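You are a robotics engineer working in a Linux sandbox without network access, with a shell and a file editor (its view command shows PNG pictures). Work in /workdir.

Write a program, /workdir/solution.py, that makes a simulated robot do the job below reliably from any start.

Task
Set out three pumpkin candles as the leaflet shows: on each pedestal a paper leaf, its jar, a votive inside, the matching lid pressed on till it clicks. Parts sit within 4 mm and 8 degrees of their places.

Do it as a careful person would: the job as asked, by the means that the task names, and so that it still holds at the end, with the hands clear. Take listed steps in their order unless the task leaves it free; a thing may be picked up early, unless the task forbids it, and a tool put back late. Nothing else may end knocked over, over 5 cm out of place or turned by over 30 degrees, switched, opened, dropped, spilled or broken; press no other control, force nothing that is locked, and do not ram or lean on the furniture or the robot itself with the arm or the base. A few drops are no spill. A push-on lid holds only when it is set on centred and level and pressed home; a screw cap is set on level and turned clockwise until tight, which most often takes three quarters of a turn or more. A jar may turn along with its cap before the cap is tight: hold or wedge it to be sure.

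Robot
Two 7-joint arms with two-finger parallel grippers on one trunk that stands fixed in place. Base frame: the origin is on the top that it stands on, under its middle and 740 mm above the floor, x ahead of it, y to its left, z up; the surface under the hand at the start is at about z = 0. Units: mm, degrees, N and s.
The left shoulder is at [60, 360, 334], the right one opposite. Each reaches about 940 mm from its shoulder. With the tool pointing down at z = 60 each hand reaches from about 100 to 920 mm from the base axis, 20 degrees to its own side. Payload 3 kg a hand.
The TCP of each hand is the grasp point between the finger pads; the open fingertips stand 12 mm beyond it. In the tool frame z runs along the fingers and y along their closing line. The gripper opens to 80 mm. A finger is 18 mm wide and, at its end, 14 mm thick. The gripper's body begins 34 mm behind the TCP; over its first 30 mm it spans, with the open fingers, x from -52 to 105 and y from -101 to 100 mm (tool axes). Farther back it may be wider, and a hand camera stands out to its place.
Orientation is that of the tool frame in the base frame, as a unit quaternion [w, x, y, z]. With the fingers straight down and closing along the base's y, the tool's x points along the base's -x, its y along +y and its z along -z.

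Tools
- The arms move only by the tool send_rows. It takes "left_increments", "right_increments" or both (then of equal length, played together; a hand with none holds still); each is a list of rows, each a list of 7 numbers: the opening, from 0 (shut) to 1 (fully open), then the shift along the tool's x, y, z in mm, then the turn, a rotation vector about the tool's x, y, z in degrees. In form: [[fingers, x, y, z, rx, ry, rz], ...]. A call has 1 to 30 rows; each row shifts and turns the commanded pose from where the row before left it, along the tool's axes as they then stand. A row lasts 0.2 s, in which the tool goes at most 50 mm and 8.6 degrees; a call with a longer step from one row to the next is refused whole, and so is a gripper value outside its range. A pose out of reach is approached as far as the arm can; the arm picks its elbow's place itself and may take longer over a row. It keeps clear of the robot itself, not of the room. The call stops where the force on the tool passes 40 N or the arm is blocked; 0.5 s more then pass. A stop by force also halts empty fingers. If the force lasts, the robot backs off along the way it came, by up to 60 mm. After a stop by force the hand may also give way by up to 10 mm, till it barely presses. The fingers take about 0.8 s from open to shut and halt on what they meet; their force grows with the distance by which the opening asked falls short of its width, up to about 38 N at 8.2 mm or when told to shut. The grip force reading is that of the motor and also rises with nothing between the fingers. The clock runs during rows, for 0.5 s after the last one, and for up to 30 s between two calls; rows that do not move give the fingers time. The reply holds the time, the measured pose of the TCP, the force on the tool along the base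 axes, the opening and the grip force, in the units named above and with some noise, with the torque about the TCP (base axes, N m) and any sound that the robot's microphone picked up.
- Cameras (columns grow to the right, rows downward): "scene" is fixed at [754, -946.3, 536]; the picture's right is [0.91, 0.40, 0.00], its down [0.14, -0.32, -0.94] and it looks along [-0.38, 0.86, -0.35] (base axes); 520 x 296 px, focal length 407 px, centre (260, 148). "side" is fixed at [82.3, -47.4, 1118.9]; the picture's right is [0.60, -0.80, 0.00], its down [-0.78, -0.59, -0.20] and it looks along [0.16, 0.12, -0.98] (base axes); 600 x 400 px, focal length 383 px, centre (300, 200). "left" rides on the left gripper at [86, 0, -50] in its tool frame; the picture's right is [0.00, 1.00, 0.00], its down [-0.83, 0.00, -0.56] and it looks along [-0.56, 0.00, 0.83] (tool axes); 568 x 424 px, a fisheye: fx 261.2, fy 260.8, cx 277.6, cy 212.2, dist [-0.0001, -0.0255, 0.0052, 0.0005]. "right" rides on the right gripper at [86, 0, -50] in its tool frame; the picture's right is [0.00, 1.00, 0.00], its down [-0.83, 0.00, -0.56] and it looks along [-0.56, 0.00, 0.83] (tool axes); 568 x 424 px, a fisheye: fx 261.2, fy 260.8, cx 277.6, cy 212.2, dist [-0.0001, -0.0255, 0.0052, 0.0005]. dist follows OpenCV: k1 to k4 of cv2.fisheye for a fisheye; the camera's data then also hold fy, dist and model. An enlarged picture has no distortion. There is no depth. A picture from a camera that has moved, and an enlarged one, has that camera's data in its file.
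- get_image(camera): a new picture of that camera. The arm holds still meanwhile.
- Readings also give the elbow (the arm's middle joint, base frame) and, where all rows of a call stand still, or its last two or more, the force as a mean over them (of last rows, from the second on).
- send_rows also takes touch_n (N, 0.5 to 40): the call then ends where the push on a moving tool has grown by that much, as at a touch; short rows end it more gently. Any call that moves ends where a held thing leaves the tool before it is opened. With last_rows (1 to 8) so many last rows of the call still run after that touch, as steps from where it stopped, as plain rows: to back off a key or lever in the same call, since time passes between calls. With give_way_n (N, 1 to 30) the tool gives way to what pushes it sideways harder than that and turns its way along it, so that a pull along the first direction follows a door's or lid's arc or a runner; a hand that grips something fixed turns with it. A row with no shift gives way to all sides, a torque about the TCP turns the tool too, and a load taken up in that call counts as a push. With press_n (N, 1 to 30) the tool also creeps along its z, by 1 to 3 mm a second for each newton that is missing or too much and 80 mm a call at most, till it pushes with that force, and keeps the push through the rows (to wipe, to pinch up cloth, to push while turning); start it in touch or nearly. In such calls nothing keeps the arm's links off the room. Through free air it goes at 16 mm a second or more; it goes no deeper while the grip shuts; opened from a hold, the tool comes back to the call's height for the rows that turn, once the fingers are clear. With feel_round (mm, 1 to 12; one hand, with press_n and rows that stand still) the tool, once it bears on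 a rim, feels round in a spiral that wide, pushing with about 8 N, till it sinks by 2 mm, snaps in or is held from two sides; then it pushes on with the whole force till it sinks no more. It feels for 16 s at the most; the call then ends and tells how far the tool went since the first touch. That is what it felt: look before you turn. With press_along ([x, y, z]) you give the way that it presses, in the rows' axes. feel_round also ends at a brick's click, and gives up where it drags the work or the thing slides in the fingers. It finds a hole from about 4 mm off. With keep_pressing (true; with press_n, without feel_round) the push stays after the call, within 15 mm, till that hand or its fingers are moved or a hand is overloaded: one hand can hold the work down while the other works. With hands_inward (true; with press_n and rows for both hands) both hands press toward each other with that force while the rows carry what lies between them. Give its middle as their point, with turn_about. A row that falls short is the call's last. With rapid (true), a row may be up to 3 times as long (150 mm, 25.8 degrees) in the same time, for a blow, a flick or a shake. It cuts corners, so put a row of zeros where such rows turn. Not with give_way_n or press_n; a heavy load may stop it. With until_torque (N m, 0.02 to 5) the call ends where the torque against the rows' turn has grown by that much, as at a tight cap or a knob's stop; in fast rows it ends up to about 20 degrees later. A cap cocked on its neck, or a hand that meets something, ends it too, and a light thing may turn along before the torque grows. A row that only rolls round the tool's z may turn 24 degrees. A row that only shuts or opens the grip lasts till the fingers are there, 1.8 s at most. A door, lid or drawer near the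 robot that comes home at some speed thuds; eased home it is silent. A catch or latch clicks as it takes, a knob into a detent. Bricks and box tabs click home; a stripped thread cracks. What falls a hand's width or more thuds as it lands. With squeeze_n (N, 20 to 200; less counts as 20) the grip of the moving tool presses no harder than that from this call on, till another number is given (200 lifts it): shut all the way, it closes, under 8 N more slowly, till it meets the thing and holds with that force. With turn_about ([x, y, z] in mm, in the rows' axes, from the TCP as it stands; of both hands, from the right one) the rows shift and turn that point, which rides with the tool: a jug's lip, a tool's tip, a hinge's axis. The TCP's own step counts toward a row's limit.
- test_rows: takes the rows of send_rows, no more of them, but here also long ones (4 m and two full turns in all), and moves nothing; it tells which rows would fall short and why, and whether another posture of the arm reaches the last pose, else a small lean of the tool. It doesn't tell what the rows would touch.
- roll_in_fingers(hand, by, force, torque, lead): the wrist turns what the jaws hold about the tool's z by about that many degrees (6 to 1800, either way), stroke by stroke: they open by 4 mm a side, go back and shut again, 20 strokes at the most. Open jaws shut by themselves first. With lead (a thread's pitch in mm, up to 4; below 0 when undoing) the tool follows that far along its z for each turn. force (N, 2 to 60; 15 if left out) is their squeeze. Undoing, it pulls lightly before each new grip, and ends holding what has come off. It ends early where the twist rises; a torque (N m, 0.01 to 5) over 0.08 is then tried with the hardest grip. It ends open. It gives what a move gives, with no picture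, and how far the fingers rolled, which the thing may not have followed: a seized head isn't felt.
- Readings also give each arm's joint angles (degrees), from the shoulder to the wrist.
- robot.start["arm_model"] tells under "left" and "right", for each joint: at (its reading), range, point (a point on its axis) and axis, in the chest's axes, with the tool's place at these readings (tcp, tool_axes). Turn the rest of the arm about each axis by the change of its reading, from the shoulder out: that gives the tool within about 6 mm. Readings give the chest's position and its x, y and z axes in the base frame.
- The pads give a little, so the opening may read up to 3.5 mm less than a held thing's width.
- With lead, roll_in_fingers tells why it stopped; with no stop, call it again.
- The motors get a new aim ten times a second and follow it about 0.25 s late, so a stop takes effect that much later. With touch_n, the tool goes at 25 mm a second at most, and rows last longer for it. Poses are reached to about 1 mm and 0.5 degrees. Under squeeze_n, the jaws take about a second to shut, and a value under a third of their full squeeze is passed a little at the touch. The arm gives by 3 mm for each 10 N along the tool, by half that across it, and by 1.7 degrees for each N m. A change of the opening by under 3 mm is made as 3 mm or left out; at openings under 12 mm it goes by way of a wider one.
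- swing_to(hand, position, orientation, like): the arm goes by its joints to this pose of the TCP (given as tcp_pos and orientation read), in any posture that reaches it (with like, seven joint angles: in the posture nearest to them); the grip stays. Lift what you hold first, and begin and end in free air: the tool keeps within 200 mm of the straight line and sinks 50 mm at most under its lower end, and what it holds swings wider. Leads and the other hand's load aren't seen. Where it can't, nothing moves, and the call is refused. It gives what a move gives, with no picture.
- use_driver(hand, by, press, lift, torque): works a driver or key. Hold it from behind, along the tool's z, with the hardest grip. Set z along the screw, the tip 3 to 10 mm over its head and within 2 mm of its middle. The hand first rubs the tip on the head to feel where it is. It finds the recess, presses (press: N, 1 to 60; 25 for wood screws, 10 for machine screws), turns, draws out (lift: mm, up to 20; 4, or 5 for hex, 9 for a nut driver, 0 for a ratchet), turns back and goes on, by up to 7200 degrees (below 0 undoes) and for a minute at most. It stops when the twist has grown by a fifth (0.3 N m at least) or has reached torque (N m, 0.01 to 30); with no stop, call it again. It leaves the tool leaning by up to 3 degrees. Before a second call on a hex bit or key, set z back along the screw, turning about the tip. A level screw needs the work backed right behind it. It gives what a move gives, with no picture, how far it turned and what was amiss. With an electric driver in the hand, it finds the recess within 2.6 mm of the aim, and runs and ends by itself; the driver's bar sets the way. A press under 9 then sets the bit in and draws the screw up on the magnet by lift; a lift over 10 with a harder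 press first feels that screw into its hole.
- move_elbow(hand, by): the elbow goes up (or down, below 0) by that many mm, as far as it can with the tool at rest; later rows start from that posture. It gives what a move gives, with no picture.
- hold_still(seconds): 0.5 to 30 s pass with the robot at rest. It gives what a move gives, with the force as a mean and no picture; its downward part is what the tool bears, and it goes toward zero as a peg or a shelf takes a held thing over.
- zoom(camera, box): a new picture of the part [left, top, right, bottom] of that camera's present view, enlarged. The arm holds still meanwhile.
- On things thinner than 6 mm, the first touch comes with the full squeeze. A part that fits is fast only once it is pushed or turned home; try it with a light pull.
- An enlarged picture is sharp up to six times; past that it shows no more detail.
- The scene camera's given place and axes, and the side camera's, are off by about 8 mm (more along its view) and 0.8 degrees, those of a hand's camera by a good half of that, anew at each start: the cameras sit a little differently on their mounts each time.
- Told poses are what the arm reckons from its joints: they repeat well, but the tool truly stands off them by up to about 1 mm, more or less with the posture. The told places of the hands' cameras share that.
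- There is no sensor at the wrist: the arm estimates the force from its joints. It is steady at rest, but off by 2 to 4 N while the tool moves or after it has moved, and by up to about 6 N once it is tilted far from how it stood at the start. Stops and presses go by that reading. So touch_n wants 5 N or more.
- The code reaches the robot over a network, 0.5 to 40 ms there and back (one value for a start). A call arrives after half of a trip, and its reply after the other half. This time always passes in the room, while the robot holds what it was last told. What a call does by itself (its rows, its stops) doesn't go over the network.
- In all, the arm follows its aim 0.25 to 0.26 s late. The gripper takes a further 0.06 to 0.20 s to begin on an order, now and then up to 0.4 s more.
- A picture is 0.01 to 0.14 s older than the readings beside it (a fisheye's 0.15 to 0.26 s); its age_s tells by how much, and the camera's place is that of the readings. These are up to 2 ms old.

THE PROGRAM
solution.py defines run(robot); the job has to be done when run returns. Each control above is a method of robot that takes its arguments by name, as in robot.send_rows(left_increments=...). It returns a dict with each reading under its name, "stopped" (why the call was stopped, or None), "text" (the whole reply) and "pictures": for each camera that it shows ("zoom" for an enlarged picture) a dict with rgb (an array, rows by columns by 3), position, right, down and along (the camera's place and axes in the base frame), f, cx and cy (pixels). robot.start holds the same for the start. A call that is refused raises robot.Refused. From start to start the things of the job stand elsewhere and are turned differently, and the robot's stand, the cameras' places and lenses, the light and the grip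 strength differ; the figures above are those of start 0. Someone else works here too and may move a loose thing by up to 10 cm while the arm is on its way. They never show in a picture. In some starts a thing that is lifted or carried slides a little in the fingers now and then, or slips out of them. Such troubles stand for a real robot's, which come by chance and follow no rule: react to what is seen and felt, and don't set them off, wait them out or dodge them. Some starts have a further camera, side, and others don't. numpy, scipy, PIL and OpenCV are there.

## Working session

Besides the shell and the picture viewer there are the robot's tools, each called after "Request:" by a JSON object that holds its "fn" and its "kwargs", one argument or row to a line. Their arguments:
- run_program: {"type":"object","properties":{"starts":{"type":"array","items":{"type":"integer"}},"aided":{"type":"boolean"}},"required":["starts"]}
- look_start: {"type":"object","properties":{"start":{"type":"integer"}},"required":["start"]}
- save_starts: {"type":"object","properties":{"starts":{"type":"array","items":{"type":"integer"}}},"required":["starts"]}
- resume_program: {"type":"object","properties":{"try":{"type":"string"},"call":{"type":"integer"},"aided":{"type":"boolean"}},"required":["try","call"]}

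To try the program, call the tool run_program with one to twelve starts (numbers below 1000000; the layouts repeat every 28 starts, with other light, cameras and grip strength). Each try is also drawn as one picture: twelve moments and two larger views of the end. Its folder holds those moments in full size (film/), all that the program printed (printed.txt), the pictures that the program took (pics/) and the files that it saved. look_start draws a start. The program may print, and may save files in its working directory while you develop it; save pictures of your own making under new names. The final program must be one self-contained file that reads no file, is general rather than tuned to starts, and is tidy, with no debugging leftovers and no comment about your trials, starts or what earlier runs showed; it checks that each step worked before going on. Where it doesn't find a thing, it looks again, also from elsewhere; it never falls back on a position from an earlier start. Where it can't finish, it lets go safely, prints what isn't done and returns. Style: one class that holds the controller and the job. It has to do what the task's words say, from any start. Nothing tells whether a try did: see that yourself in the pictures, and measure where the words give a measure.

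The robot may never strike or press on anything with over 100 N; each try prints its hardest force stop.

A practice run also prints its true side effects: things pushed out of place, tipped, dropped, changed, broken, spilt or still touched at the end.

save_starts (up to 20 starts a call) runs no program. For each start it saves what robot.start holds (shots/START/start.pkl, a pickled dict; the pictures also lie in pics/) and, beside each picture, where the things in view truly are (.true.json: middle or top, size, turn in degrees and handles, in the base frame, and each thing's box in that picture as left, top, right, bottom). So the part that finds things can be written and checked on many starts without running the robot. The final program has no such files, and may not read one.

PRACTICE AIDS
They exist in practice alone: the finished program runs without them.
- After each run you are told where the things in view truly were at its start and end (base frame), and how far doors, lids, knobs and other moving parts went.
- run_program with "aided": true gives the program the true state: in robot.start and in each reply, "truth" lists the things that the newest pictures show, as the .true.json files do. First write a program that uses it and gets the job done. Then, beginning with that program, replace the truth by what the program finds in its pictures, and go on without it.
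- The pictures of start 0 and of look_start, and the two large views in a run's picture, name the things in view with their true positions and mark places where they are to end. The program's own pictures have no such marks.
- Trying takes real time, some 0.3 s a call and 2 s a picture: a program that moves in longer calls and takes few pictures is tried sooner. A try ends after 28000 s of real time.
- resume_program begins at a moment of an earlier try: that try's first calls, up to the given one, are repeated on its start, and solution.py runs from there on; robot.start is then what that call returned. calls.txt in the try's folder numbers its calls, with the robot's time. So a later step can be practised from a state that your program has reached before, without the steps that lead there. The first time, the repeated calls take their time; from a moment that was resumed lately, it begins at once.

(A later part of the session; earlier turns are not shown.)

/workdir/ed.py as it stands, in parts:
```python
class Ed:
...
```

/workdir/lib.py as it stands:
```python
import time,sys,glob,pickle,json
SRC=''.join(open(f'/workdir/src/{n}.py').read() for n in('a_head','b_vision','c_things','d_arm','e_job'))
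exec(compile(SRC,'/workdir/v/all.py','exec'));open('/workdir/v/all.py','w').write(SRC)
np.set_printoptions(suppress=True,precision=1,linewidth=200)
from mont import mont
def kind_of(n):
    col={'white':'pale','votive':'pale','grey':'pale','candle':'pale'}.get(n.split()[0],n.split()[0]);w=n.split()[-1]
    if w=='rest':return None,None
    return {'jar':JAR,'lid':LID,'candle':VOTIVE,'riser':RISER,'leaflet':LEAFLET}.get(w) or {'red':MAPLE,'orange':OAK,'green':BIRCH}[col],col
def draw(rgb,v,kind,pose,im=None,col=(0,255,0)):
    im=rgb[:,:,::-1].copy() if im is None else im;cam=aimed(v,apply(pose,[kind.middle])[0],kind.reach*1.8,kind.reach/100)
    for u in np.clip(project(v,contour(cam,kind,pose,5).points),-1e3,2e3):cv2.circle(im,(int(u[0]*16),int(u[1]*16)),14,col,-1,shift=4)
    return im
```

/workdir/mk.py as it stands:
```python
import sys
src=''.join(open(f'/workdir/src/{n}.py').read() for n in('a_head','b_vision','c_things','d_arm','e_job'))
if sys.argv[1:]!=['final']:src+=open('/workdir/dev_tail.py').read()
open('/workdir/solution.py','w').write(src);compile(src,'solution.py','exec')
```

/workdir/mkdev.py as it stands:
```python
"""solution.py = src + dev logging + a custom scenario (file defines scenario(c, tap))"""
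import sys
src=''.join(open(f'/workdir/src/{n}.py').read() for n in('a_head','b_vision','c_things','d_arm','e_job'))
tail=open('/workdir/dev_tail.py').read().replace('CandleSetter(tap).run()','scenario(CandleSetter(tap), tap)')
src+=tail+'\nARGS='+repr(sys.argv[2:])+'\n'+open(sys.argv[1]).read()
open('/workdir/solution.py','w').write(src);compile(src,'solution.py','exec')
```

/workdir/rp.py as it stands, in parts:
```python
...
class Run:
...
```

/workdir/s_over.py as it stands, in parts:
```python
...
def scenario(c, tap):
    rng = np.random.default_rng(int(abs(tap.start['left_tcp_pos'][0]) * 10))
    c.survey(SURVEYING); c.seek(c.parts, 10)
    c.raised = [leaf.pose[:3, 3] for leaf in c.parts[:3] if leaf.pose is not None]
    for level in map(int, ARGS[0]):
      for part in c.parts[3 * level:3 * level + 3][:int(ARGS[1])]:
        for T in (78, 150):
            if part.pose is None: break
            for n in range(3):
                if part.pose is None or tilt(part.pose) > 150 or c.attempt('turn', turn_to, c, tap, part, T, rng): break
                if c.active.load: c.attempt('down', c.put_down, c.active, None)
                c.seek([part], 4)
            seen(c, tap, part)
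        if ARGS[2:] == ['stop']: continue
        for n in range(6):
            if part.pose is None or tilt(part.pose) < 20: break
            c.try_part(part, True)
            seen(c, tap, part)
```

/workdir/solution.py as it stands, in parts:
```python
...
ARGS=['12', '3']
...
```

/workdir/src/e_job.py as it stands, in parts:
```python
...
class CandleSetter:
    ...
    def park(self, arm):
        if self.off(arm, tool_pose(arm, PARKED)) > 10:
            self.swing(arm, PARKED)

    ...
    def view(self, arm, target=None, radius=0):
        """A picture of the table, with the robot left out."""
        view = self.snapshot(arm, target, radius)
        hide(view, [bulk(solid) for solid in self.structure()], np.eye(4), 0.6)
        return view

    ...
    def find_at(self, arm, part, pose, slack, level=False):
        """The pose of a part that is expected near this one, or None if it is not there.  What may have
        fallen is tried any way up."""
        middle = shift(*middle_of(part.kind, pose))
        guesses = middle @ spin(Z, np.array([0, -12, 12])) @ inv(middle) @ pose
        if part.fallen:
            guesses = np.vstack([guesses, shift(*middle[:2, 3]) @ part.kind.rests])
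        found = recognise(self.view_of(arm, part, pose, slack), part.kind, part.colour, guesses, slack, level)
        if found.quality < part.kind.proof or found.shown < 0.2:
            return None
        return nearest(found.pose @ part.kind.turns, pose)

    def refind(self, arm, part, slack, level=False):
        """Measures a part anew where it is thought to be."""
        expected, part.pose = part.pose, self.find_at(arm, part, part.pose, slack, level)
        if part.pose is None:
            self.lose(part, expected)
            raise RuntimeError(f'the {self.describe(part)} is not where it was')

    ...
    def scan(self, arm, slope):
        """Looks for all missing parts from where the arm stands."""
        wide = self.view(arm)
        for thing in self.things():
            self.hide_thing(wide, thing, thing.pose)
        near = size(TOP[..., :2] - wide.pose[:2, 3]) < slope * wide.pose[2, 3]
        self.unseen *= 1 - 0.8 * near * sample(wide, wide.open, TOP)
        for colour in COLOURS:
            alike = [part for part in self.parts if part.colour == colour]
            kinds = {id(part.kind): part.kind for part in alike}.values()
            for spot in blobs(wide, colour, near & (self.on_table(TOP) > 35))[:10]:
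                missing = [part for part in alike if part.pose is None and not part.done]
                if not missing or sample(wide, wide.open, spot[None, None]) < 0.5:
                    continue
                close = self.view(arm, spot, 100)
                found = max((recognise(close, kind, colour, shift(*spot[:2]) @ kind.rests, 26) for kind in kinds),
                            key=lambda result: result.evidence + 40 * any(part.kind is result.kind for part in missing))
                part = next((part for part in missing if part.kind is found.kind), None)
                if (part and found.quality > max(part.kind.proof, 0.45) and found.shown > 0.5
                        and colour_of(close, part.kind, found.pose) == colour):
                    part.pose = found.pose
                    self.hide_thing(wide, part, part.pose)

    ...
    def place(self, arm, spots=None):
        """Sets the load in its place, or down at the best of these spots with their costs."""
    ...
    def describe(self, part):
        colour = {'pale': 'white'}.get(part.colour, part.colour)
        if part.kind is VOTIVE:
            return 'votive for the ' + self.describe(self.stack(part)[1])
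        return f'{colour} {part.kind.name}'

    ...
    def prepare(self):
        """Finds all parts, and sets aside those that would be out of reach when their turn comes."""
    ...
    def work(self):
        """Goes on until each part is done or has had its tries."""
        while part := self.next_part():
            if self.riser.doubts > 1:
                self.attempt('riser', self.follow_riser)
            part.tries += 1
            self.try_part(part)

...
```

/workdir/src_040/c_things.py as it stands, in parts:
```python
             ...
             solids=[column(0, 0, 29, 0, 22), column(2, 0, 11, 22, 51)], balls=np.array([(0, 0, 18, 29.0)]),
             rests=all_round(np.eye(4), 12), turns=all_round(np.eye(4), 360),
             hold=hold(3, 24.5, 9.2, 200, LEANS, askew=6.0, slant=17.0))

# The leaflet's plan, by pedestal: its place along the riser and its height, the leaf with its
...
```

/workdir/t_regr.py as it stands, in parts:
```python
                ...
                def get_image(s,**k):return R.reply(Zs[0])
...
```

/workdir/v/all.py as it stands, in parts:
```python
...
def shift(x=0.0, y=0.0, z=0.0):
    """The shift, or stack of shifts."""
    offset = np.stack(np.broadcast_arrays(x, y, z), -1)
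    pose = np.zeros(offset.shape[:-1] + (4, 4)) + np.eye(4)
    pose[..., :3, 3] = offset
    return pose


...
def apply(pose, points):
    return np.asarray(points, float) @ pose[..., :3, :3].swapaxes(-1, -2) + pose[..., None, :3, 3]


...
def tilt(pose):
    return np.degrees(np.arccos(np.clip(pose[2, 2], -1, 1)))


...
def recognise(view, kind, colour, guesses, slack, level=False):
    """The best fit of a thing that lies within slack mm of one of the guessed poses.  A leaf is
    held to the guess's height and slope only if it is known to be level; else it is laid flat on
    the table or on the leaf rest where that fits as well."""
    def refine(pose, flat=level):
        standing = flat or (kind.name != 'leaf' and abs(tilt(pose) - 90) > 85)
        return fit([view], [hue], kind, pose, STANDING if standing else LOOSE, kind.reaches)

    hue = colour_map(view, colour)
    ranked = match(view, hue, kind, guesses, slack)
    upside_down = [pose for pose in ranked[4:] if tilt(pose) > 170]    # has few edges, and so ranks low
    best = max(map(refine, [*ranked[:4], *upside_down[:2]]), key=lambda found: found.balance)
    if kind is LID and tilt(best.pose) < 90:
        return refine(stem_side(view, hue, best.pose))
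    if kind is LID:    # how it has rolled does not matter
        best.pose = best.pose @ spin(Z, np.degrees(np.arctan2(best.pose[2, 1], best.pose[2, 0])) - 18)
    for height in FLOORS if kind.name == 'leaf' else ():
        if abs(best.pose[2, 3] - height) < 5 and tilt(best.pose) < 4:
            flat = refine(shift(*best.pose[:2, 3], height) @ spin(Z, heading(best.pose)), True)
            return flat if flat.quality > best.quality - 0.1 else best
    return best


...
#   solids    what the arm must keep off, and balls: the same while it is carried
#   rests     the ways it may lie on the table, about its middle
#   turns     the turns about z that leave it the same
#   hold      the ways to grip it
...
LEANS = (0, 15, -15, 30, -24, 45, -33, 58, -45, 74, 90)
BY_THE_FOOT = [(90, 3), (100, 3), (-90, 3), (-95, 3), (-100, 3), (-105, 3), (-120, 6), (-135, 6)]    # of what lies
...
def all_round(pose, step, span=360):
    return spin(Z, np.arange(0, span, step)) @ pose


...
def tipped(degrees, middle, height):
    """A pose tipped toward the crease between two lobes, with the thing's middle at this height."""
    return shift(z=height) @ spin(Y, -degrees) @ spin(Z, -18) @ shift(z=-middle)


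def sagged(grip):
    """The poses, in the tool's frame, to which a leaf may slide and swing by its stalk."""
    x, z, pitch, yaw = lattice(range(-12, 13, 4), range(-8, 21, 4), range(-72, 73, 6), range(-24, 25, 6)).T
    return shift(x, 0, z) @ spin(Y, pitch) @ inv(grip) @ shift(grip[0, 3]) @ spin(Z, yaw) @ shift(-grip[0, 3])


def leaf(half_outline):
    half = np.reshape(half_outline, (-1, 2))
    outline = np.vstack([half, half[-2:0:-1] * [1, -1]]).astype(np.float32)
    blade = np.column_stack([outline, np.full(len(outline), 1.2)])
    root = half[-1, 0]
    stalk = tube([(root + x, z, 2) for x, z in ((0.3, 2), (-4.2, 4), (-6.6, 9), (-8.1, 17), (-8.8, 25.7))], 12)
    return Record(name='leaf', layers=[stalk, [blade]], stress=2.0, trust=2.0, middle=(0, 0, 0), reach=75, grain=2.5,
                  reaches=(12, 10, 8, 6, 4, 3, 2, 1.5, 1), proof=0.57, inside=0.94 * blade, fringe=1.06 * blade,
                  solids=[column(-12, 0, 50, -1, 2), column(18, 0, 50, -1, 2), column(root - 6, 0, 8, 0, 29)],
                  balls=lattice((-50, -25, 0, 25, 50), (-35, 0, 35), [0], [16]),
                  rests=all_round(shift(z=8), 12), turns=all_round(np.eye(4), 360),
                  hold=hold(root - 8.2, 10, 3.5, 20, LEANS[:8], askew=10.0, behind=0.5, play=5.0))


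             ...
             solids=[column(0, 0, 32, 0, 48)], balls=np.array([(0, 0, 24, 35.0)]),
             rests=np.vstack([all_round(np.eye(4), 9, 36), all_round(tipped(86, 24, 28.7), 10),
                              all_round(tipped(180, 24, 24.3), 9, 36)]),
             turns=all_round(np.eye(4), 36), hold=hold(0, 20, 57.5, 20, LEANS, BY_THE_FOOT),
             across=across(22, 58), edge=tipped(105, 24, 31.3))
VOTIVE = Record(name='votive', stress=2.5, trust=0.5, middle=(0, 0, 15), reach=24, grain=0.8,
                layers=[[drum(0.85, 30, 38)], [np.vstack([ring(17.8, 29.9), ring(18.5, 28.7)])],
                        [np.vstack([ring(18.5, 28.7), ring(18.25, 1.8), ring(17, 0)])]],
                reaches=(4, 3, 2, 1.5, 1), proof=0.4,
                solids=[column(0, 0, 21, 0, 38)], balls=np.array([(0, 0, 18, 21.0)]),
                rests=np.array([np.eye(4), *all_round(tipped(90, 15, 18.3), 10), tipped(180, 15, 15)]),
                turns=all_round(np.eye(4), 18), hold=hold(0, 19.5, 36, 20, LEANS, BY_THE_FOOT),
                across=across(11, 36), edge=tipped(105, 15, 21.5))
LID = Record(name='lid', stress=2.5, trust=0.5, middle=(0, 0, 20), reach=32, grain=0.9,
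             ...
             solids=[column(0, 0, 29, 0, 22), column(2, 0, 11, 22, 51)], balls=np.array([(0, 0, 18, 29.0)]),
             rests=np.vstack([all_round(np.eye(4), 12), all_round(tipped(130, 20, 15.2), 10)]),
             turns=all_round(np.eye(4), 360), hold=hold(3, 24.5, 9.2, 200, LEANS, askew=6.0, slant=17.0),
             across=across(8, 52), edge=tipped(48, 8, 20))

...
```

```bash
cd /workdir; python - <<'E'
from lib import *
pts=np.vstack(sum(VOTIVE.layers,[]));print(-apply(tipped(151,15,0),pts)[:,2].min())
from ed import Ed
with Ed('c_things') as r:
    r("#   rests     the ways it may lie on the table, about its middle\n","#   rests     the ways it may lie on the table, about its middle, and upsets: further ways after a fall\n")
    r('''all_round(tipped(86, 24, 28.7), 10),
                              all_round(tipped(180, 24, 24.3), 9, 36)]),
             turns=all_round(np.eye(4), 36), hold=hold(0, 20, 57.5, 20, LEANS, BY_THE_FOOT),
             across=''','''all_round(tipped(86, 24, 28.7), 10)]),
             turns=all_round(np.eye(4), 36), hold=hold(0, 20, 57.5, 20, LEANS, BY_THE_FOOT),
             upsets=all_round(tipped(180, 24, 24.3), 9, 36), across=''')
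    r("rests=np.array([np.eye(4), *all_round(tipped(90, 15, 18.3), 10), tipped(180, 15, 15)]),","rests=np.array([np.eye(4), *all_round(tipped(90, 15, 18.3), 10)]),")
    r("                across=across(11, 36)","                upsets=[tipped(180, 15, 15), *all_round(tipped(151, 15, 20.6), 20)],\n                across=across(11, 36)")
    r('''             rests=np.vstack([all_round(np.eye(4), 12), all_round(tipped(130, 20, 15.2), 10)]),
             turns=all_round(np.eye(4), 360), hold=hold(3, 24.5, 9.2, 200, LEANS, askew=6.0, slant=17.0),
             ''','''             rests=all_round(np.eye(4), 12), turns=all_round(np.eye(4), 360),
             hold=hold(3, 24.5, 9.2, 200, LEANS, askew=6.0, slant=17.0),
             upsets=all_round(tipped(130, 20, 15.2), 10), ''')
    r("rests=all_round(shift(z=8), 12), turns","rests=all_round(shift(z=8), 12), upsets=[], turns")
    r('''def sagged(grip):''','''def ways_to_lie(kind, place, fallen):
    return shift(*place[:2]) @ np.array([*kind.rests, *(kind.upsets if fallen else [])])


def sagged(grip):''')
with Ed('b_vision') as r:
    r("if tilt(pose) > 170]    # has few edges, and so ranks low","if tilt(pose) > 140]    # these have few edges, and rank low")
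with Ed('e_job') as r:
    r("shift(*middle[:2, 3]) @ part.kind.rests])","ways_to_lie(part.kind, middle[:, 3], True)])")
    r('''                close = self.view(arm, spot, 100)
                found = max((recognise(close, kind, colour, shift(*spot[:2]) @ kind.rests, 26) for kind in kinds),
''','''                close, fallen = self.view(arm, spot, 100), any(part.fallen for part in missing)
                found = max((recognise(close, kind, colour, ways_to_lie(kind, spot, fallen), 26) for kind in kinds),
''')
    r('''        if part.pose is None:
            raise RuntimeError('it was not found')''','''        if part.pose is None:
            part.fallen = True
            raise RuntimeError('it was not found')''')
s=open('/workdir/s_over.py').read()
i=s.index("        if ARGS[2:] == ['stop']")
s=s[:i]+"    print('job'); c.prepare(); c.work(); c.park(c.active); print('undone', [c.describe(p) for p in c.parts if not p.done])\n    for cam in ('scene', 'left', 'right'): tap.get_image(camera=cam)\n"
s=s.replace("for T in (78, 150):","for T in (78, 150 + 6 * rng.integers(2))[:1 + (rng.uniform() < 0.75)]:")
open('/workdir/s_over.py','w').write(s)
E
grep -n "fallen" src/e_job.py; python mkdev.py s_over.py 12 3
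```

```text
21.649618294475314
34:                             fallen=False, tries=0, misses=0, daring=0, shunned=[])
259:        fallen is tried any way up."""
262:        if part.fallen:
300:                close, fallen = self.view(arm, spot, 100), any(part.fallen for part in missing)
301:                found = max((recognise(close, kind, colour, ways_to_lie(kind, spot, fallen), 26) for kind in kinds),
397:        part.pose, part.mounted, part.done, part.fallen = None, False, False, True
639:        part.pose, part.mounted, part.done, part.fallen = None, False, False, False
831:        self.seek([other for other in self.parts if other is part or other.fallen], 4)
833:            part.fallen = True
881:                if part.level and (part.fallen or part.pose is not None and self.boxed_in(part, self.parts[:number])):
```

```bash
cd /workdir; sed -i 's/tipped(151, 15, 20.6)/tipped(151, 15, 21)/' src/c_things.py; sed -i "s/print('job'); c.prepare(); c.work()/print('job'); rng.uniform() < 0.4 and c.prepare(); c.work()/" s_over.py; sed -i "s/    print('laid'.*/    print('laid', c.describe(part), t and t['tilt'], end=' ')/; s/    print(' seen'.*/    print('seen', round(tilt(part.pose))); return True/" s_over.py; python mkdev.py s_over.py 12 3
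```

```text
(no output)
```

Request:
{"fn": "run_program", "kwargs": {
  "starts": [1307,1316,1320],
  "aided": true
}}

```text
start 1307: the program ran to its end; ended at 1387 s after 983 calls; force stops 1, the hardest at 40 N; side effects: none; picture: runs/043_start1307/film.png
truly, at the start (base frame, mm): grey candle riser middle [217.0, 241.0, 38.0], turned -87.0 degrees; red maple paper leaf middle [517.0, 612.0, 24.0], turned 145.0 degrees; white pumpkin jar middle [132.0, -129.0, 24.0], turned 64.0 degrees; votive candle middle [416.0, -189.0, 19.0], turned -120.0 degrees; orange oak paper leaf middle [106.0, 518.0, 22.0], turned -9.0 degrees; blue pumpkin jar middle [364.0, 301.0, 24.0], turned 113.0 degrees; votive candle middle [415.0, -53.0, 19.0], turned 84.0 degrees; green birch paper leaf middle [319.0, 584.0, 26.0], turned 96.0 degrees; orange pumpkin jar middle [63.0, 208.0, 24.0], turned 177.0 degrees; votive candle middle [79.0, 50.0, 19.0], turned -99.0 degrees; white jar lid middle [333.0, -86.0, 25.0], turned 55.0 degrees; blue jar lid middle [179.0, -234.0, 25.0], turned 137.0 degrees; orange jar lid middle [360.0, 77.0, 25.0], turned 40.0 degrees; candle leaflet middle [556.0, 217.0, 133.0], turned -89.0 degrees; leaf rest middle [329.0, 539.0, 8.0], turned -80.0 degrees
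truly, at the end (base frame, mm): grey candle riser middle [217.0, 241.0, 38.0], turned -87.0 degrees; red maple paper leaf middle [207.0, 378.0, 54.0], turned 164.0 degrees; white pumpkin jar middle [210.0, 374.0, 65.0], turned -123.0 degrees; votive candle middle [224.0, 106.0, 82.0], turned -133.0 degrees; orange oak paper leaf middle [217.0, 242.0, 89.0], turned -167.0 degrees; blue pumpkin jar middle [217.0, 242.0, 100.0], turned -121.0 degrees; votive candle middle [215.0, 243.0, 101.0], turned -107.0 degrees; green birch paper leaf middle [219.0, 105.0, 70.0], turned -157.0 degrees; orange pumpkin jar middle [225.0, 106.0, 81.0], turned 24.0 degrees; votive candle middle [209.0, 374.0, 66.0], turned -160.0 degrees; white jar lid middle [210.0, 374.0, 107.0], turned -89.0 degrees; blue jar lid middle [217.0, 242.0, 142.0], turned -86.0 degrees; orange jar lid middle [225.0, 106.0, 123.0], turned -88.0 degrees
laid white jar 86 seen 89
laid white jar 180 seen 180
laid orange jar 86 seen 93
turn: it lies otherwise than it seemed
laid orange jar 180 seen 180
laid blue jar 86 seen 86
turn: cannot turn
turn: cannot turn
turn: cannot turn
seen 86
turn: cannot turn
turn: cannot turn
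turn: cannot turn
seen 0
turn: cannot turn
turn: cannot turn
turn: cannot turn
seen 0
laid votive for the orange jar 89 seen 86
laid votive for the orange jar 180 seen 180
laid votive for the blue jar 89 seen 93
laid votive for the blue jar 180 seen 180
job
red leaf: it sits 3.2 mm and 3 degrees off
orange leaf: the way down is not clear
orange jar: it lies otherwise than it seemed
blue jar: the fingers did not close on it
blue jar: it lies otherwise than it seemed
votive for the blue jar: it slipped out of the fingers
undone []

start 1316: the program ran to its end; ended at 1108 s after 787 calls; force stops 0; side effects: none; picture: runs/043_start1316/film.png
truly, at the start (base frame, mm): grey candle riser middle [307.0, 115.0, 38.0], turned -82.0 degrees; red maple paper leaf middle [457.0, 587.0, 25.0], turned 130.0 degrees; white pumpkin jar middle [160.0, 246.0, 24.0], turned 56.0 degrees; votive candle middle [123.0, 124.0, 19.0], turned 7.0 degrees; orange oak paper leaf middle [89.0, 584.0, 23.0], turned 135.0 degrees; blue pumpkin jar middle [526.0, -145.0, 24.0], turned 133.0 degrees; votive candle middle [156.0, -117.0, 19.0], turned -82.0 degrees; green birch paper leaf middle [210.0, 399.0, 14.0], turned -90.0 degrees; orange pumpkin jar middle [431.0, 440.0, 24.0], turned 61.0 degrees; votive candle middle [296.0, -121.0, 19.0], turned 30.0 degrees; white jar lid middle [491.0, 211.0, 25.0], turned 132.0 degrees; blue jar lid middle [628.0, -141.0, 25.0], turned 16.0 degrees; orange jar lid middle [473.0, -10.0, 25.0], turned 5.0 degrees; candle leaflet middle [660.0, 176.0, 133.0], turned -94.0 degrees
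truly, at the end (base frame, mm): grey candle riser middle [307.0, 115.0, 38.0], turned -82.0 degrees; red maple paper leaf middle [285.0, 249.0, 54.0], turned 173.0 degrees; white pumpkin jar middle [289.0, 249.0, 65.0], turned 100.0 degrees; votive candle middle [306.0, 117.0, 101.0], turned -12.0 degrees; orange oak paper leaf middle [307.0, 114.0, 89.0], turned -161.0 degrees; blue pumpkin jar middle [307.0, 115.0, 100.0], turned 137.0 degrees; votive candle middle [287.0, 249.0, 66.0], turned -39.0 degrees; green birch paper leaf middle [321.0, -20.0, 70.0], turned -152.0 degrees; orange pumpkin jar middle [327.0, -18.0, 81.0], turned 137.0 degrees; votive candle middle [326.0, -19.0, 82.0], turned 54.0 degrees; white jar lid middle [289.0, 249.0, 107.0], turned -81.0 degrees; blue jar lid middle [307.0, 115.0, 142.0], turned -80.0 degrees; orange jar lid middle [327.0, -18.0, 123.0], turned -81.0 degrees
laid white jar 86 seen 86
laid white jar None seen 180
laid orange jar None seen 87
laid blue jar None seen 88
laid blue jar None not found
turn: no place to look from
laid votive for the white jar None seen 91
laid votive for the orange jar None seen 86
laid votive for the orange jar None seen 152
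laid votive for the blue jar None seen 87
turn: cannot turn
turn: cannot turn
turn: cannot turn
seen 87
job
undone []

start 1320: the program ran to its end; ended at 1497 s after 1089 calls; force stops 2, the hardest at 40 N; side effects: none; picture: runs/043_start1320/film.png
truly, at the start (base frame, mm): grey candle riser middle [335.0, 156.0, 38.0], turned -88.0 degrees; red maple paper leaf middle [521.0, 490.0, 23.0], turned -81.0 degrees; white pumpkin jar middle [194.0, 316.0, 29.0], turned -70.0 degrees; votive candle middle [332.0, -124.0, 19.0], turned -72.0 degrees; orange oak paper leaf middle [113.0, 518.0, 24.0], turned -63.0 degrees; blue pumpkin jar middle [172.0, 197.0, 24.0], turned -48.0 degrees; votive candle middle [144.0, -39.0, 19.0], turned 28.0 degrees; green birch paper leaf middle [350.0, 482.0, 26.0], turned -105.0 degrees; orange pumpkin jar middle [202.0, 88.0, 24.0], turned 112.0 degrees; votive candle middle [241.0, -271.0, 19.0], turned 112.0 degrees; white jar lid middle [409.0, -205.0, 25.0], turned -34.0 degrees; blue jar lid middle [454.0, 37.0, 25.0], turned -39.0 degrees; orange jar lid middle [586.0, -223.0, 25.0], turned 161.0 degrees; candle leaflet middle [641.0, 156.0, 133.0], turned -101.0 degrees
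truly, at the end (base frame, mm): grey candle riser middle [335.0, 156.0, 38.0], turned -88.0 degrees; red maple paper leaf middle [325.0, 292.0, 54.0], turned 167.0 degrees; white pumpkin jar middle [330.0, 291.0, 65.0], turned 21.0 degrees; votive candle middle [334.0, 156.0, 101.0], turned 119.0 degrees; orange oak paper leaf middle [334.0, 157.0, 89.0], turned -168.0 degrees; blue pumpkin jar middle [336.0, 156.0, 100.0], turned 130.0 degrees; votive candle middle [340.0, 21.0, 82.0], turned 70.0 degrees; green birch paper leaf middle [336.0, 20.0, 70.0], turned -158.0 degrees; orange pumpkin jar middle [341.0, 22.0, 81.0], turned 166.0 degrees; white jar lid middle [330.0, 291.0, 107.0], turned -87.0 degrees; blue jar lid middle [336.0, 156.0, 142.0], turned -87.0 degrees; orange jar lid middle [341.0, 22.0, 123.0], turned -87.0 degrees
turn: cannot turn
turn: cannot turn
turn: cannot turn
seen 93
turn: cannot turn
turn: cannot turn
turn: cannot turn
seen 93
laid orange jar 86 seen 87
laid blue jar 86 seen 84
laid blue jar 180 seen 0
laid votive for the white jar 89 seen 91
laid votive for the white jar 180 seen 180
laid votive for the orange jar 89 seen 91
turn: cannot turn
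turn: cannot turn
turn: cannot turn
seen 91
laid votive for the blue jar 89 seen 92
laid votive for the blue jar 180 seen 180
job
white jar: no grip reaches it
white jar: no grip reaches it
white jar: no grip reaches it
blue jar: it lies otherwise than it seemed
blue jar: the way down is not clear
white jar: the arm found no way there
votive for the blue jar: the way down is not clear
undone []
```

```bash
cd /workdir; cat > t_fs.py <<'E'
from rp import *
for d in sorted(sum((glob.glob(f'runs/{a}*') for a in sys.argv[1:]),[])):
    R=Run(d)
    for i,(n,k,r) in enumerate(R.log):
        if isinstance(r,dict) and 'passed its limit' in str(r.get('stopped')):
            E=[e for e in R.events if e['before']['n']<=i<e['after']['n']];t=next((x[1] for e in E for x in e['args'] if isinstance(x,tuple) and x[0]=='T'),None)
            P=next((e['before']['things'][t]['pose'] for e in E[::-1] if t is not None and e['before']['things'][t]['pose'] is not None),None)
            print(d[5:],i,n,{a:b for a,b in k.items() if 'incr' not in a and a not in('position','orientation','like')},[e['name'] for e in E],t,P is not None and round(tilt(P)))
E
python t_fs.py 043; tail -3 v/regr.txt; grep -v -E "^0[0-9]+_start[0-9]+ [0-9]+$" v/regr.txt
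```

```text
043_start1307 776 send_rows {'squeeze_n': 20} ['advance', 'pick'] 10 180
043_start1320 677 send_rows {'squeeze_n': 20} ['advance', 'pick'] 8 180
043_start1320 778 send_rows {'squeeze_n': 20} ['advance', 'pick'] 10 180
032_start279 51
032_start290 50
032_start318 50
scan 029_start201 33 orajar new (array([161., 179.,  24.]), 180) old (array([164., 174.,  24.]), 0) true ([166.0, 174.0, 24.0], 0)
scan 029_start228 33 orajar new (array([199.,  94.,  24.]), 180) old (array([201.,  89.,  24.]), 0) true ([202.0, 88.0, 24.0], 0)
scan 032_start279 36 orajar new (array([164., 174.,  24.]), 180) old (array([166., 169.,  24.]), 0) true ([161.0, 166.0, 24.0], 0)
```

```bash
cd /workdir; cp -r src src_044; python mk.py; python -c "print([(s,s%28) for s in range(1419,1428)])"
```

```text
[(1419, 19), (1420, 20), (1421, 21), (1422, 22), (1423, 23), (1424, 24), (1425, 25), (1426, 26), (1427, 27)]
```

Request:
{"fn": "run_program", "kwargs": {
  "starts": [1419,1420,1421,1422,1423,1424,1425,1426,1427]
}}

```text
start 1419: the program ran to its end; ended at 851 s after 625 calls; force stops 0; side effects: none; picture: runs/044_start1419/film.png
truly, at the start (base frame, mm): grey candle riser middle [217.0, 241.0, 38.0], turned -87.0 degrees; red maple paper leaf middle [517.0, 612.0, 24.0], turned 145.0 degrees; white pumpkin jar middle [132.0, -129.0, 24.0], turned 64.0 degrees; votive candle middle [416.0, -189.0, 19.0], turned -120.0 degrees; orange oak paper leaf middle [106.0, 518.0, 22.0], turned -9.0 degrees; blue pumpkin jar middle [364.0, 301.0, 24.0], turned 113.0 degrees; votive candle middle [415.0, -53.0, 19.0], turned 84.0 degrees; green birch paper leaf middle [319.0, 584.0, 26.0], turned 96.0 degrees; orange pumpkin jar middle [63.0, 208.0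, 24.0], turned 177.0 degrees; votive candle middle [79.0, 50.0, 19.0], turned -99.0 degrees; white jar lid middle [333.0, -86.0, 25.0], turned 55.0 degrees; blue jar lid middle [179.0, -234.0, 25.0], turned 137.0 degrees; orange jar lid middle [360.0, 77.0, 25.0], turned 40.0 degrees; candle leaflet middle [556.0, 217.0, 133.0], turned -89.0 degrees
truly, at the end (base frame, mm): grey candle riser middle [217.0, 241.0, 38.0], turned -87.0 degrees; red maple paper leaf middle [208.0, 378.0, 54.0], turned 165.0 degrees; white pumpkin jar middle [211.0, 377.0, 65.0], turned -51.0 degrees; votive candle middle [226.0, 105.0, 82.0], turned -60.0 degrees; orange oak paper leaf middle [217.0, 241.0, 89.0], turned -167.0 degrees; blue pumpkin jar middle [218.0, 241.0, 100.0], turned -122.0 degrees; votive candle middle [218.0, 241.0, 101.0], turned 139.0 degrees; green birch paper leaf middle [220.0, 106.0, 70.0], turned -158.0 degrees; orange pumpkin jar middle [225.0, 105.0, 81.0], turned -14.0 degrees; votive candle middle [211.0, 377.0, 66.0], turned -179.0 degrees; white jar lid middle [211.0, 377.0, 107.0], turned -87.0 degrees; blue jar lid middle [217.0, 241.0, 142.0], turned -85.0 degrees; orange jar lid middle [225.0, 105.0, 123.0], turned -87.0 degrees
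red leaf: the fingers did not close on it
red leaf: the red leaf is not where it was
orange leaf: the way down is not clear
red leaf: it sits 3.0 mm and 3 degrees off
red leaf: it sits 2.3 mm and 4 degrees off
All three candles are set out.

start 1420: the program ran to its end; ended at 582 s after 445 calls; force stops 0; side effects: none; picture: runs/044_start1420/film.png
truly, at the start (base frame, mm): grey candle riser middle [341.0, 187.0, 38.0], turned -90.0 degrees; red maple paper leaf middle [543.0, 497.0, 30.0], turned 10.0 degrees; white pumpkin jar middle [140.0, 179.0, 24.0], turned 21.0 degrees; votive candle middle [184.0, 54.0, 19.0], turned -81.0 degrees; orange oak paper leaf middle [311.0, 596.0, 14.0], turned -180.0 degrees; blue pumpkin jar middle [462.0, 9.0, 24.0], turned 76.0 degrees; votive candle middle [489.0, 184.0, 19.0], turned 41.0 degrees; green birch paper leaf middle [476.0, 342.0, 14.0], turned -81.0 degrees; orange pumpkin jar middle [190.0, 324.0, 24.0], turned -87.0 degrees; votive candle middle [474.0, -127.0, 19.0], turned -124.0 degrees; white jar lid middle [415.0, -208.0, 25.0], turned -33.0 degrees; blue jar lid middle [381.0, -87.0, 25.0], turned -174.0 degrees; orange jar lid middle [146.0, -118.0, 25.0], turned 30.0 degrees; leaf rest middle [427.0, 478.0, 8.0], turned -92.0 degrees; candle leaflet middle [664.0, 92.0, 133.0], turned -88.0 degrees
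truly, at the end (base frame, mm): grey candle riser middle [341.0, 187.0, 38.0], turned -90.0 degrees; red maple paper leaf middle [336.0, 323.0, 54.0], turned 165.0 degrees; white pumpkin jar middle [341.0, 323.0, 65.0], turned 19.0 degrees; votive candle middle [343.0, 50.0, 82.0], turned -94.0 degrees; orange oak paper leaf middle [340.0, 188.0, 89.0], turned -170.0 degrees; blue pumpkin jar middle [341.0, 187.0, 100.0], turned 95.0 degrees; votive candle middle [342.0, 322.0, 66.0], turned 118.0 degrees; green birch paper leaf middle [336.0, 51.0, 70.0], turned -160.0 degrees; orange pumpkin jar middle [342.0, 52.0, 81.0], turned -125.0 degrees; votive candle middle [341.0, 187.0, 101.0], turned -93.0 degrees; white jar lid middle [341.0, 323.0, 107.0], turned -89.0 degrees; blue jar lid middle [341.0, 187.0, 142.0], turned -90.0 degrees; orange jar lid middle [342.0, 52.0, 123.0], turned -89.0 degrees
green leaf: it slipped out of the fingers
white jar: it sits 0.8 mm and 5 degrees off
All three candles are set out.

start 1421: the program ran to its end; ended at 555 s after 425 calls; force stops 0; side effects: none; picture: runs/044_start1421/film.png
truly, at the start (base frame, mm): grey candle riser middle [353.0, 177.0, 38.0], turned -86.0 degrees; red maple paper leaf middle [587.0, 498.0, 27.0], turned -166.0 degrees; white pumpkin jar middle [183.0, 256.0, 24.0], turned -107.0 degrees; votive candle middle [286.0, -212.0, 19.0], turned -12.0 degrees; orange oak paper leaf middle [253.0, 494.0, 23.0], turned -80.0 degrees; blue pumpkin jar middle [501.0, 96.0, 24.0], turned -152.0 degrees; votive candle middle [240.0, -145.0, 19.0], turned 34.0 degrees; green birch paper leaf middle [368.0, 557.0, 14.0], turned 110.0 degrees; orange pumpkin jar middle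 [492.0, 272.0, 24.0], turned 155.0 degrees; votive candle middle [402.0, -151.0, 19.0], turned 171.0 degrees; white jar lid middle [538.0, -245.0, 25.0], turned -153.0 degrees; blue jar lid middle [496.0, -79.0, 25.0], turned -160.0 degrees; orange jar lid middle [408.0, -276.0, 25.0], turned -98.0 degrees; candle leaflet middle [682.0, 84.0, 133.0], turned -89.0 degrees
truly, at the end (base frame, mm): grey candle riser middle [353.0, 177.0, 38.0], turned -86.0 degrees; red maple paper leaf middle [339.0, 312.0, 54.0], turned 170.0 degrees; white pumpkin jar middle [344.0, 313.0, 65.0], turned -85.0 degrees; votive candle middle [353.0, 176.0, 101.0], turned 45.0 degrees; orange oak paper leaf middle [353.0, 178.0, 89.0], turned -166.0 degrees; blue pumpkin jar middle [354.0, 178.0, 100.0], turned -156.0 degrees; votive candle middle [365.0, 44.0, 82.0], turned 65.0 degrees; green birch paper leaf middle [359.0, 41.0, 70.0], turned -156.0 degrees; orange pumpkin jar middle [365.0, 43.0, 81.0], turned 24.0 degrees; votive candle middle [345.0, 312.0, 66.0], turned -177.0 degrees; white jar lid middle [344.0, 313.0, 107.0], turned -85.0 degrees; blue jar lid middle [353.0, 178.0, 142.0], turned -85.0 degrees; orange jar lid middle [365.0, 43.0, 123.0], turned -85.0 degrees
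votive for the blue jar: the fingers did not close on it
votive for the blue jar: the votive for the blue jar is not where it was
white jar: it sits 2.9 mm and 1 degrees off
All three candles are set out.

start 1422: the program ran to its end; ended at 615 s after 475 calls; force stops 0; side effects: none; picture: runs/044_start1422/film.png
truly, at the start (base frame, mm): grey candle riser middle [347.0, 56.0, 38.0], turned -89.0 degrees; red maple paper leaf middle [548.0, 463.0, 23.0], turned -176.0 degrees; white pumpkin jar middle [211.0, 14.0, 24.0], turned -26.0 degrees; votive candle middle [471.0, 61.0, 19.0], turned 88.0 degrees; orange oak paper leaf middle [184.0, 479.0, 25.0], turned 65.0 degrees; blue pumpkin jar middle [110.0, 94.0, 24.0], turned 72.0 degrees; votive candle middle [365.0, -377.0, 19.0], turned 144.0 degrees; green birch paper leaf middle [362.0, 417.0, 30.0], turned -95.0 degrees; orange pumpkin jar middle [109.0, 221.0, 24.0], turned -130.0 degrees; votive candle middle [196.0, -146.0, 19.0], turned 9.0 degrees; white jar lid middle [461.0, -185.0, 25.0], turned 108.0 degrees; blue jar lid middle [429.0, -286.0, 25.0], turned -142.0 degrees; orange jar lid middle [508.0, -53.0, 25.0], turned -5.0 degrees; candle leaflet middle [664.0, 107.0, 133.0], turned -86.0 degrees
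truly, at the end (base frame, mm): grey candle riser middle [347.0, 56.0, 38.0], turned -89.0 degrees; red maple paper leaf middle [341.0, 192.0, 54.0], turned 166.0 degrees; white pumpkin jar middle [345.0, 192.0, 65.0], turned 56.0 degrees; votive candle middle [346.0, 191.0, 66.0], turned 79.0 degrees; orange oak paper leaf middle [347.0, 56.0, 89.0], turned -169.0 degrees; blue pumpkin jar middle [347.0, 57.0, 100.0], turned 20.0 degrees; votive candle middle [349.0, -81.0, 82.0], turned -170.0 degrees; green birch paper leaf middle [345.0, -81.0, 70.0], turned -159.0 degrees; orange pumpkin jar middle [350.0, -79.0, 81.0], turned -88.0 degrees; votive candle middle [347.0, 58.0, 101.0], turned 40.0 degrees; white jar lid middle [345.0, 192.0, 107.0], turned -89.0 degrees; blue jar lid middle [347.0, 57.0, 142.0], turned -88.0 degrees; orange jar lid middle [350.0, -79.0, 123.0], turned -89.0 degrees
votive for the orange jar: the fingers did not close on it
votive for the orange jar: the votive for the orange jar is not where it was
votive for the orange jar: it slipped out of the fingers
All three candles are set out.

start 1423: the program ran to its end; ended at 622 s after 465 calls; force stops 0; side effects: none; picture: runs/044_start1423/film.png
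truly, at the start (base frame, mm): grey candle riser middle [295.0, -217.0, 38.0], turned 95.0 degrees; red maple paper leaf middle [488.0, 239.0, 28.0], turned -102.0 degrees; white pumpkin jar middle [462.0, -33.0, 24.0], turned -98.0 degrees; votive candle middle [503.0, -386.0, 19.0], turned 60.0 degrees; orange oak paper leaf middle [80.0, 192.0, 14.0], turned -77.0 degrees; blue pumpkin jar middle [149.0, -152.0, 24.0], turned 43.0 degrees; votive candle middle [434.0, -114.0, 19.0], turned -27.0 degrees; green birch paper leaf middle [247.0, 306.0, 24.0], turned 79.0 degrees; orange pumpkin jar middle [124.0, 13.0, 24.0], turned 154.0 degrees; votive candle middle [474.0, -186.0, 19.0], turned 136.0 degrees; white jar lid middle [378.0, -578.0, 25.0], turned 88.0 degrees; blue jar lid middle [622.0, -475.0, 25.0], turned -2.0 degrees; orange jar lid middle [401.0, -494.0, 25.0], turned -176.0 degrees; candle leaflet middle [656.0, -113.0, 133.0], turned -94.0 degrees
truly, at the end (base frame, mm): grey candle riser middle [295.0, -217.0, 38.0], turned 95.0 degrees; red maple paper leaf middle [311.0, -351.0, 54.0], turned -10.0 degrees; white pumpkin jar middle [307.0, -351.0, 65.0], turned -156.0 degrees; votive candle middle [307.0, -352.0, 66.0], turned 136.0 degrees; orange oak paper leaf middle [295.0, -217.0, 89.0], turned 15.0 degrees; blue pumpkin jar middle [294.0, -216.0, 100.0], turned -85.0 degrees; votive candle middle [294.0, -215.0, 101.0], turned -29.0 degrees; green birch paper leaf middle [285.0, -81.0, 70.0], turned 25.0 degrees; orange pumpkin jar middle [281.0, -83.0, 81.0], turned 131.0 degrees; votive candle middle [282.0, -83.0, 82.0], turned -140.0 degrees; white jar lid middle [307.0, -351.0, 107.0], turned 96.0 degrees; blue jar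 lid middle [294.0, -216.0, 142.0], turned 94.0 degrees; orange jar lid middle [282.0, -83.0, 123.0], turned 96.0 degrees
blue lid: the fingers did not close on it
blue lid: the blue lid is not where it was
All three candles are set out.

start 1424: the program ran to its end; ended at 532 s after 417 calls; force stops 0; side effects: none; picture: runs/044_start1424/film.png
truly, at the start (base frame, mm): grey candle riser middle [321.0, 168.0, 38.0], turned -92.0 degrees; red maple paper leaf middle [518.0, 559.0, 20.0], turned 91.0 degrees; white pumpkin jar middle [173.0, 258.0, 24.0], turned -65.0 degrees; votive candle middle [141.0, -62.0, 19.0], turned 157.0 degrees; orange oak paper leaf middle [157.0, 621.0, 23.0], turned 40.0 degrees; blue pumpkin jar middle [438.0, 180.0, 24.0], turned 126.0 degrees; votive candle middle [446.0, -195.0, 19.0], turned -5.0 degrees; green birch paper leaf middle [310.0, 510.0, 30.0], turned -102.0 degrees; orange pumpkin jar middle [484.0, 371.0, 24.0], turned -157.0 degrees; votive candle middle [133.0, 28.0, 19.0], turned -66.0 degrees; white jar lid middle [672.0, -109.0, 25.0], turned 167.0 degrees; blue jar lid middle [445.0, 61.0, 25.0], turned 83.0 degrees; orange jar lid middle [458.0, -47.0, 25.0], turned -116.0 degrees; candle leaflet middle [651.0, 162.0, 133.0], turned -95.0 degrees
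truly, at the end (base frame, mm): grey candle riser middle [321.0, 168.0, 38.0], turned -92.0 degrees; red maple paper leaf middle [322.0, 304.0, 54.0], turned 163.0 degrees; white pumpkin jar middle [325.0, 304.0, 65.0], turned -20.0 degrees; votive candle middle [321.0, 168.0, 101.0], turned 179.0 degrees; orange oak paper leaf middle [320.0, 167.0, 89.0], turned -171.0 degrees; blue pumpkin jar middle [321.0, 168.0, 100.0], turned 125.0 degrees; votive candle middle [325.0, 304.0, 66.0], turned 46.0 degrees; green birch paper leaf middle [312.0, 32.0, 70.0], turned -162.0 degrees; orange pumpkin jar middle [317.0, 33.0, 81.0], turned 126.0 degrees; votive candle middle [317.0, 33.0, 82.0], turned -137.0 degrees; white jar lid middle [325.0, 304.0, 107.0], turned -91.0 degrees; blue jar lid middle [322.0, 168.0, 143.0], turned -92.0 degrees; orange jar lid middle [317.0, 33.0, 123.0], turned -91.0 degrees
All three candles are set out.

start 1425: the program ran to its end; ended at 621 s after 478 calls; force stops 0; side effects: none; picture: runs/044_start1425/film.png
truly, at the start (base frame, mm): grey candle riser middle [353.0, 203.0, 38.0], turned -87.0 degrees; red maple paper leaf middle [563.0, 531.0, 30.0], turned -174.0 degrees; white pumpkin jar middle [187.0, 308.0, 24.0], turned -128.0 degrees; votive candle middle [538.0, -96.0, 19.0], turned 90.0 degrees; orange oak paper leaf middle [213.0, 459.0, 14.0], turned -81.0 degrees; blue pumpkin jar middle [484.0, 211.0, 24.0], turned 45.0 degrees; votive candle middle [479.0, 9.0, 19.0], turned -129.0 degrees; green birch paper leaf middle [410.0, 527.0, 30.0], turned -90.0 degrees; orange pumpkin jar middle [501.0, 338.0, 24.0], turned -86.0 degrees; votive candle middle [367.0, -326.0, 19.0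], turned 86.0 degrees; white jar lid middle [210.0, 203.0, 25.0], turned -179.0 degrees; blue jar lid middle [324.0, -59.0, 25.0], turned 14.0 degrees; orange jar lid middle [231.0, -94.0, 25.0], turned -170.0 degrees; candle leaflet middle [665.0, 167.0, 133.0], turned -87.0 degrees
truly, at the end (base frame, mm): grey candle riser middle [353.0, 203.0, 38.0], turned -87.0 degrees; red maple paper leaf middle [342.0, 339.0, 54.0], turned 168.0 degrees; white pumpkin jar middle [346.0, 339.0, 65.0], turned -87.0 degrees; votive candle middle [361.0, 66.0, 82.0], turned 111.0 degrees; orange oak paper leaf middle [353.0, 203.0, 89.0], turned -167.0 degrees; blue pumpkin jar middle [353.0, 203.0, 100.0], turned -13.0 degrees; votive candle middle [346.0, 339.0, 66.0], turned -40.0 degrees; green birch paper leaf middle [356.0, 67.0, 70.0], turned -157.0 degrees; orange pumpkin jar middle [361.0, 68.0, 81.0], turned -158.0 degrees; votive candle middle [353.0, 203.0, 101.0], turned -147.0 degrees; white jar lid middle [346.0, 339.0, 107.0], turned -87.0 degrees; blue jar lid middle [353.0, 203.0, 142.0], turned -85.0 degrees; orange jar lid middle [361.0, 68.0, 123.0], turned -87.0 degrees
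white jar: it sits 0.9 mm and 6 degrees off
orange lid: it slipped out of the fingers
blue lid: it slipped out of the fingers
All three candles are set out.

start 1426: the program ran to its end; ended at 528 s after 411 calls; force stops 0; side effects: none; picture: runs/044_start1426/film.png
truly, at the start (base frame, mm): grey candle riser middle [313.0, 177.0, 38.0], turned -93.0 degrees; red maple paper leaf middle [656.0, 508.0, 25.0], turned 72.0 degrees; white pumpkin jar middle [145.0, -134.0, 24.0], turned 98.0 degrees; votive candle middle [182.0, 7.0, 19.0], turned 157.0 degrees; orange oak paper leaf middle [300.0, 538.0, 30.0], turned 0.0 degrees; blue pumpkin jar middle [455.0, 279.0, 24.0], turned 4.0 degrees; votive candle middle [443.0, 117.0, 19.0], turned -1.0 degrees; green birch paper leaf middle [495.0, 604.0, 14.0], turned -40.0 degrees; orange pumpkin jar middle [88.0, 93.0, 24.0], turned 126.0 degrees; votive candle middle [459.0, 182.0, 19.0], turned -129.0 degrees; white jar lid middle [485.0, -226.0, 25.0], turned 3.0 degrees; blue jar lid middle [556.0, -120.0, 25.0], turned 80.0 degrees; orange jar lid middle [396.0, -113.0, 25.0], turned -174.0 degrees; candle leaflet middle [673.0, 152.0, 133.0], turned -93.0 degrees; leaf rest middle [461.0, 504.0, 8.0], turned -95.0 degrees
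truly, at the end (base frame, mm): grey candle riser middle [313.0, 177.0, 38.0], turned -93.0 degrees; red maple paper leaf middle [316.0, 313.0, 54.0], turned 162.0 degrees; white pumpkin jar middle [320.0, 313.0, 65.0], turned 123.0 degrees; votive candle middle [321.0, 312.0, 66.0], turned -146.0 degrees; orange oak paper leaf middle [311.0, 177.0, 89.0], turned -173.0 degrees; blue pumpkin jar middle [312.0, 178.0, 100.0], turned -20.0 degrees; votive candle middle [304.0, 43.0, 82.0], turned 40.0 degrees; green birch paper leaf middle [301.0, 43.0, 70.0], turned -164.0 degrees; orange pumpkin jar middle [304.0, 43.0, 81.0], turned 88.0 degrees; votive candle middle [312.0, 177.0, 101.0], turned -135.0 degrees; white jar lid middle [320.0, 313.0, 107.0], turned -92.0 degrees; blue jar lid middle [312.0, 178.0, 142.0], turned -92.0 degrees; orange jar lid middle [304.0, 43.0, 123.0], turned -92.0 degrees
All three candles are set out.

start 1427: the program ran to its end; ended at 610 s after 467 calls; force stops 0; side effects: none; picture: runs/044_start1427/film.png
truly, at the start (base frame, mm): grey candle riser middle [358.0, 218.0, 38.0], turned -86.0 degrees; red maple paper leaf middle [574.0, 508.0, 27.0], turned -168.0 degrees; white pumpkin jar middle [218.0, -183.0, 24.0], turned 154.0 degrees; votive candle middle [223.0, 51.0, 19.0], turned 10.0 degrees; orange oak paper leaf middle [169.0, 477.0, 14.0], turned 13.0 degrees; blue pumpkin jar middle [107.0, -69.0, 24.0], turned 48.0 degrees; votive candle middle [308.0, -232.0, 19.0], turned 34.0 degrees; green birch paper leaf middle [386.0, 526.0, 30.0], turned -90.0 degrees; orange pumpkin jar middle [161.0, 166.0, 24.0], turned 119.0 degrees; votive candle middle [453.0, -306.0, 19.0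], turned 8.0 degrees; white jar lid middle [605.0, -119.0, 25.0], turned -133.0 degrees; blue jar lid middle [338.0, -130.0, 25.0], turned -177.0 degrees; orange jar lid middle [392.0, -25.0, 25.0], turned -95.0 degrees; candle leaflet middle [612.0, 164.0, 133.0], turned -90.0 degrees; leaf rest middle [390.0, 531.0, 8.0], turned -92.0 degrees
truly, at the end (base frame, mm): grey candle riser middle [358.0, 218.0, 38.0], turned -86.0 degrees; red maple paper leaf middle [345.0, 354.0, 54.0], turned 169.0 degrees; white pumpkin jar middle [348.0, 354.0, 65.0], turned -157.0 degrees; votive candle middle [368.0, 83.0, 82.0], turned -14.0 degrees; orange oak paper leaf middle [358.0, 220.0, 89.0], turned -166.0 degrees; blue pumpkin jar middle [358.0, 218.0, 100.0], turned 59.0 degrees; votive candle middle [357.0, 218.0, 101.0], turned 155.0 degrees; green birch paper leaf middle [363.0, 82.0, 70.0], turned -157.0 degrees; orange pumpkin jar middle [368.0, 83.0, 81.0], turned 131.0 degrees; votive candle middle [348.0, 354.0, 66.0], turned -148.0 degrees; white jar lid middle [348.0, 354.0, 107.0], turned -84.0 degrees; blue jar lid middle [358.0, 218.0, 142.0], turned -85.0 degrees; orange jar lid middle [368.0, 83.0, 123.0], turned -86.0 degrees
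orange jar: the fingers did not close on it
orange jar: the orange jar is not where it was
All three candles are set out.
```

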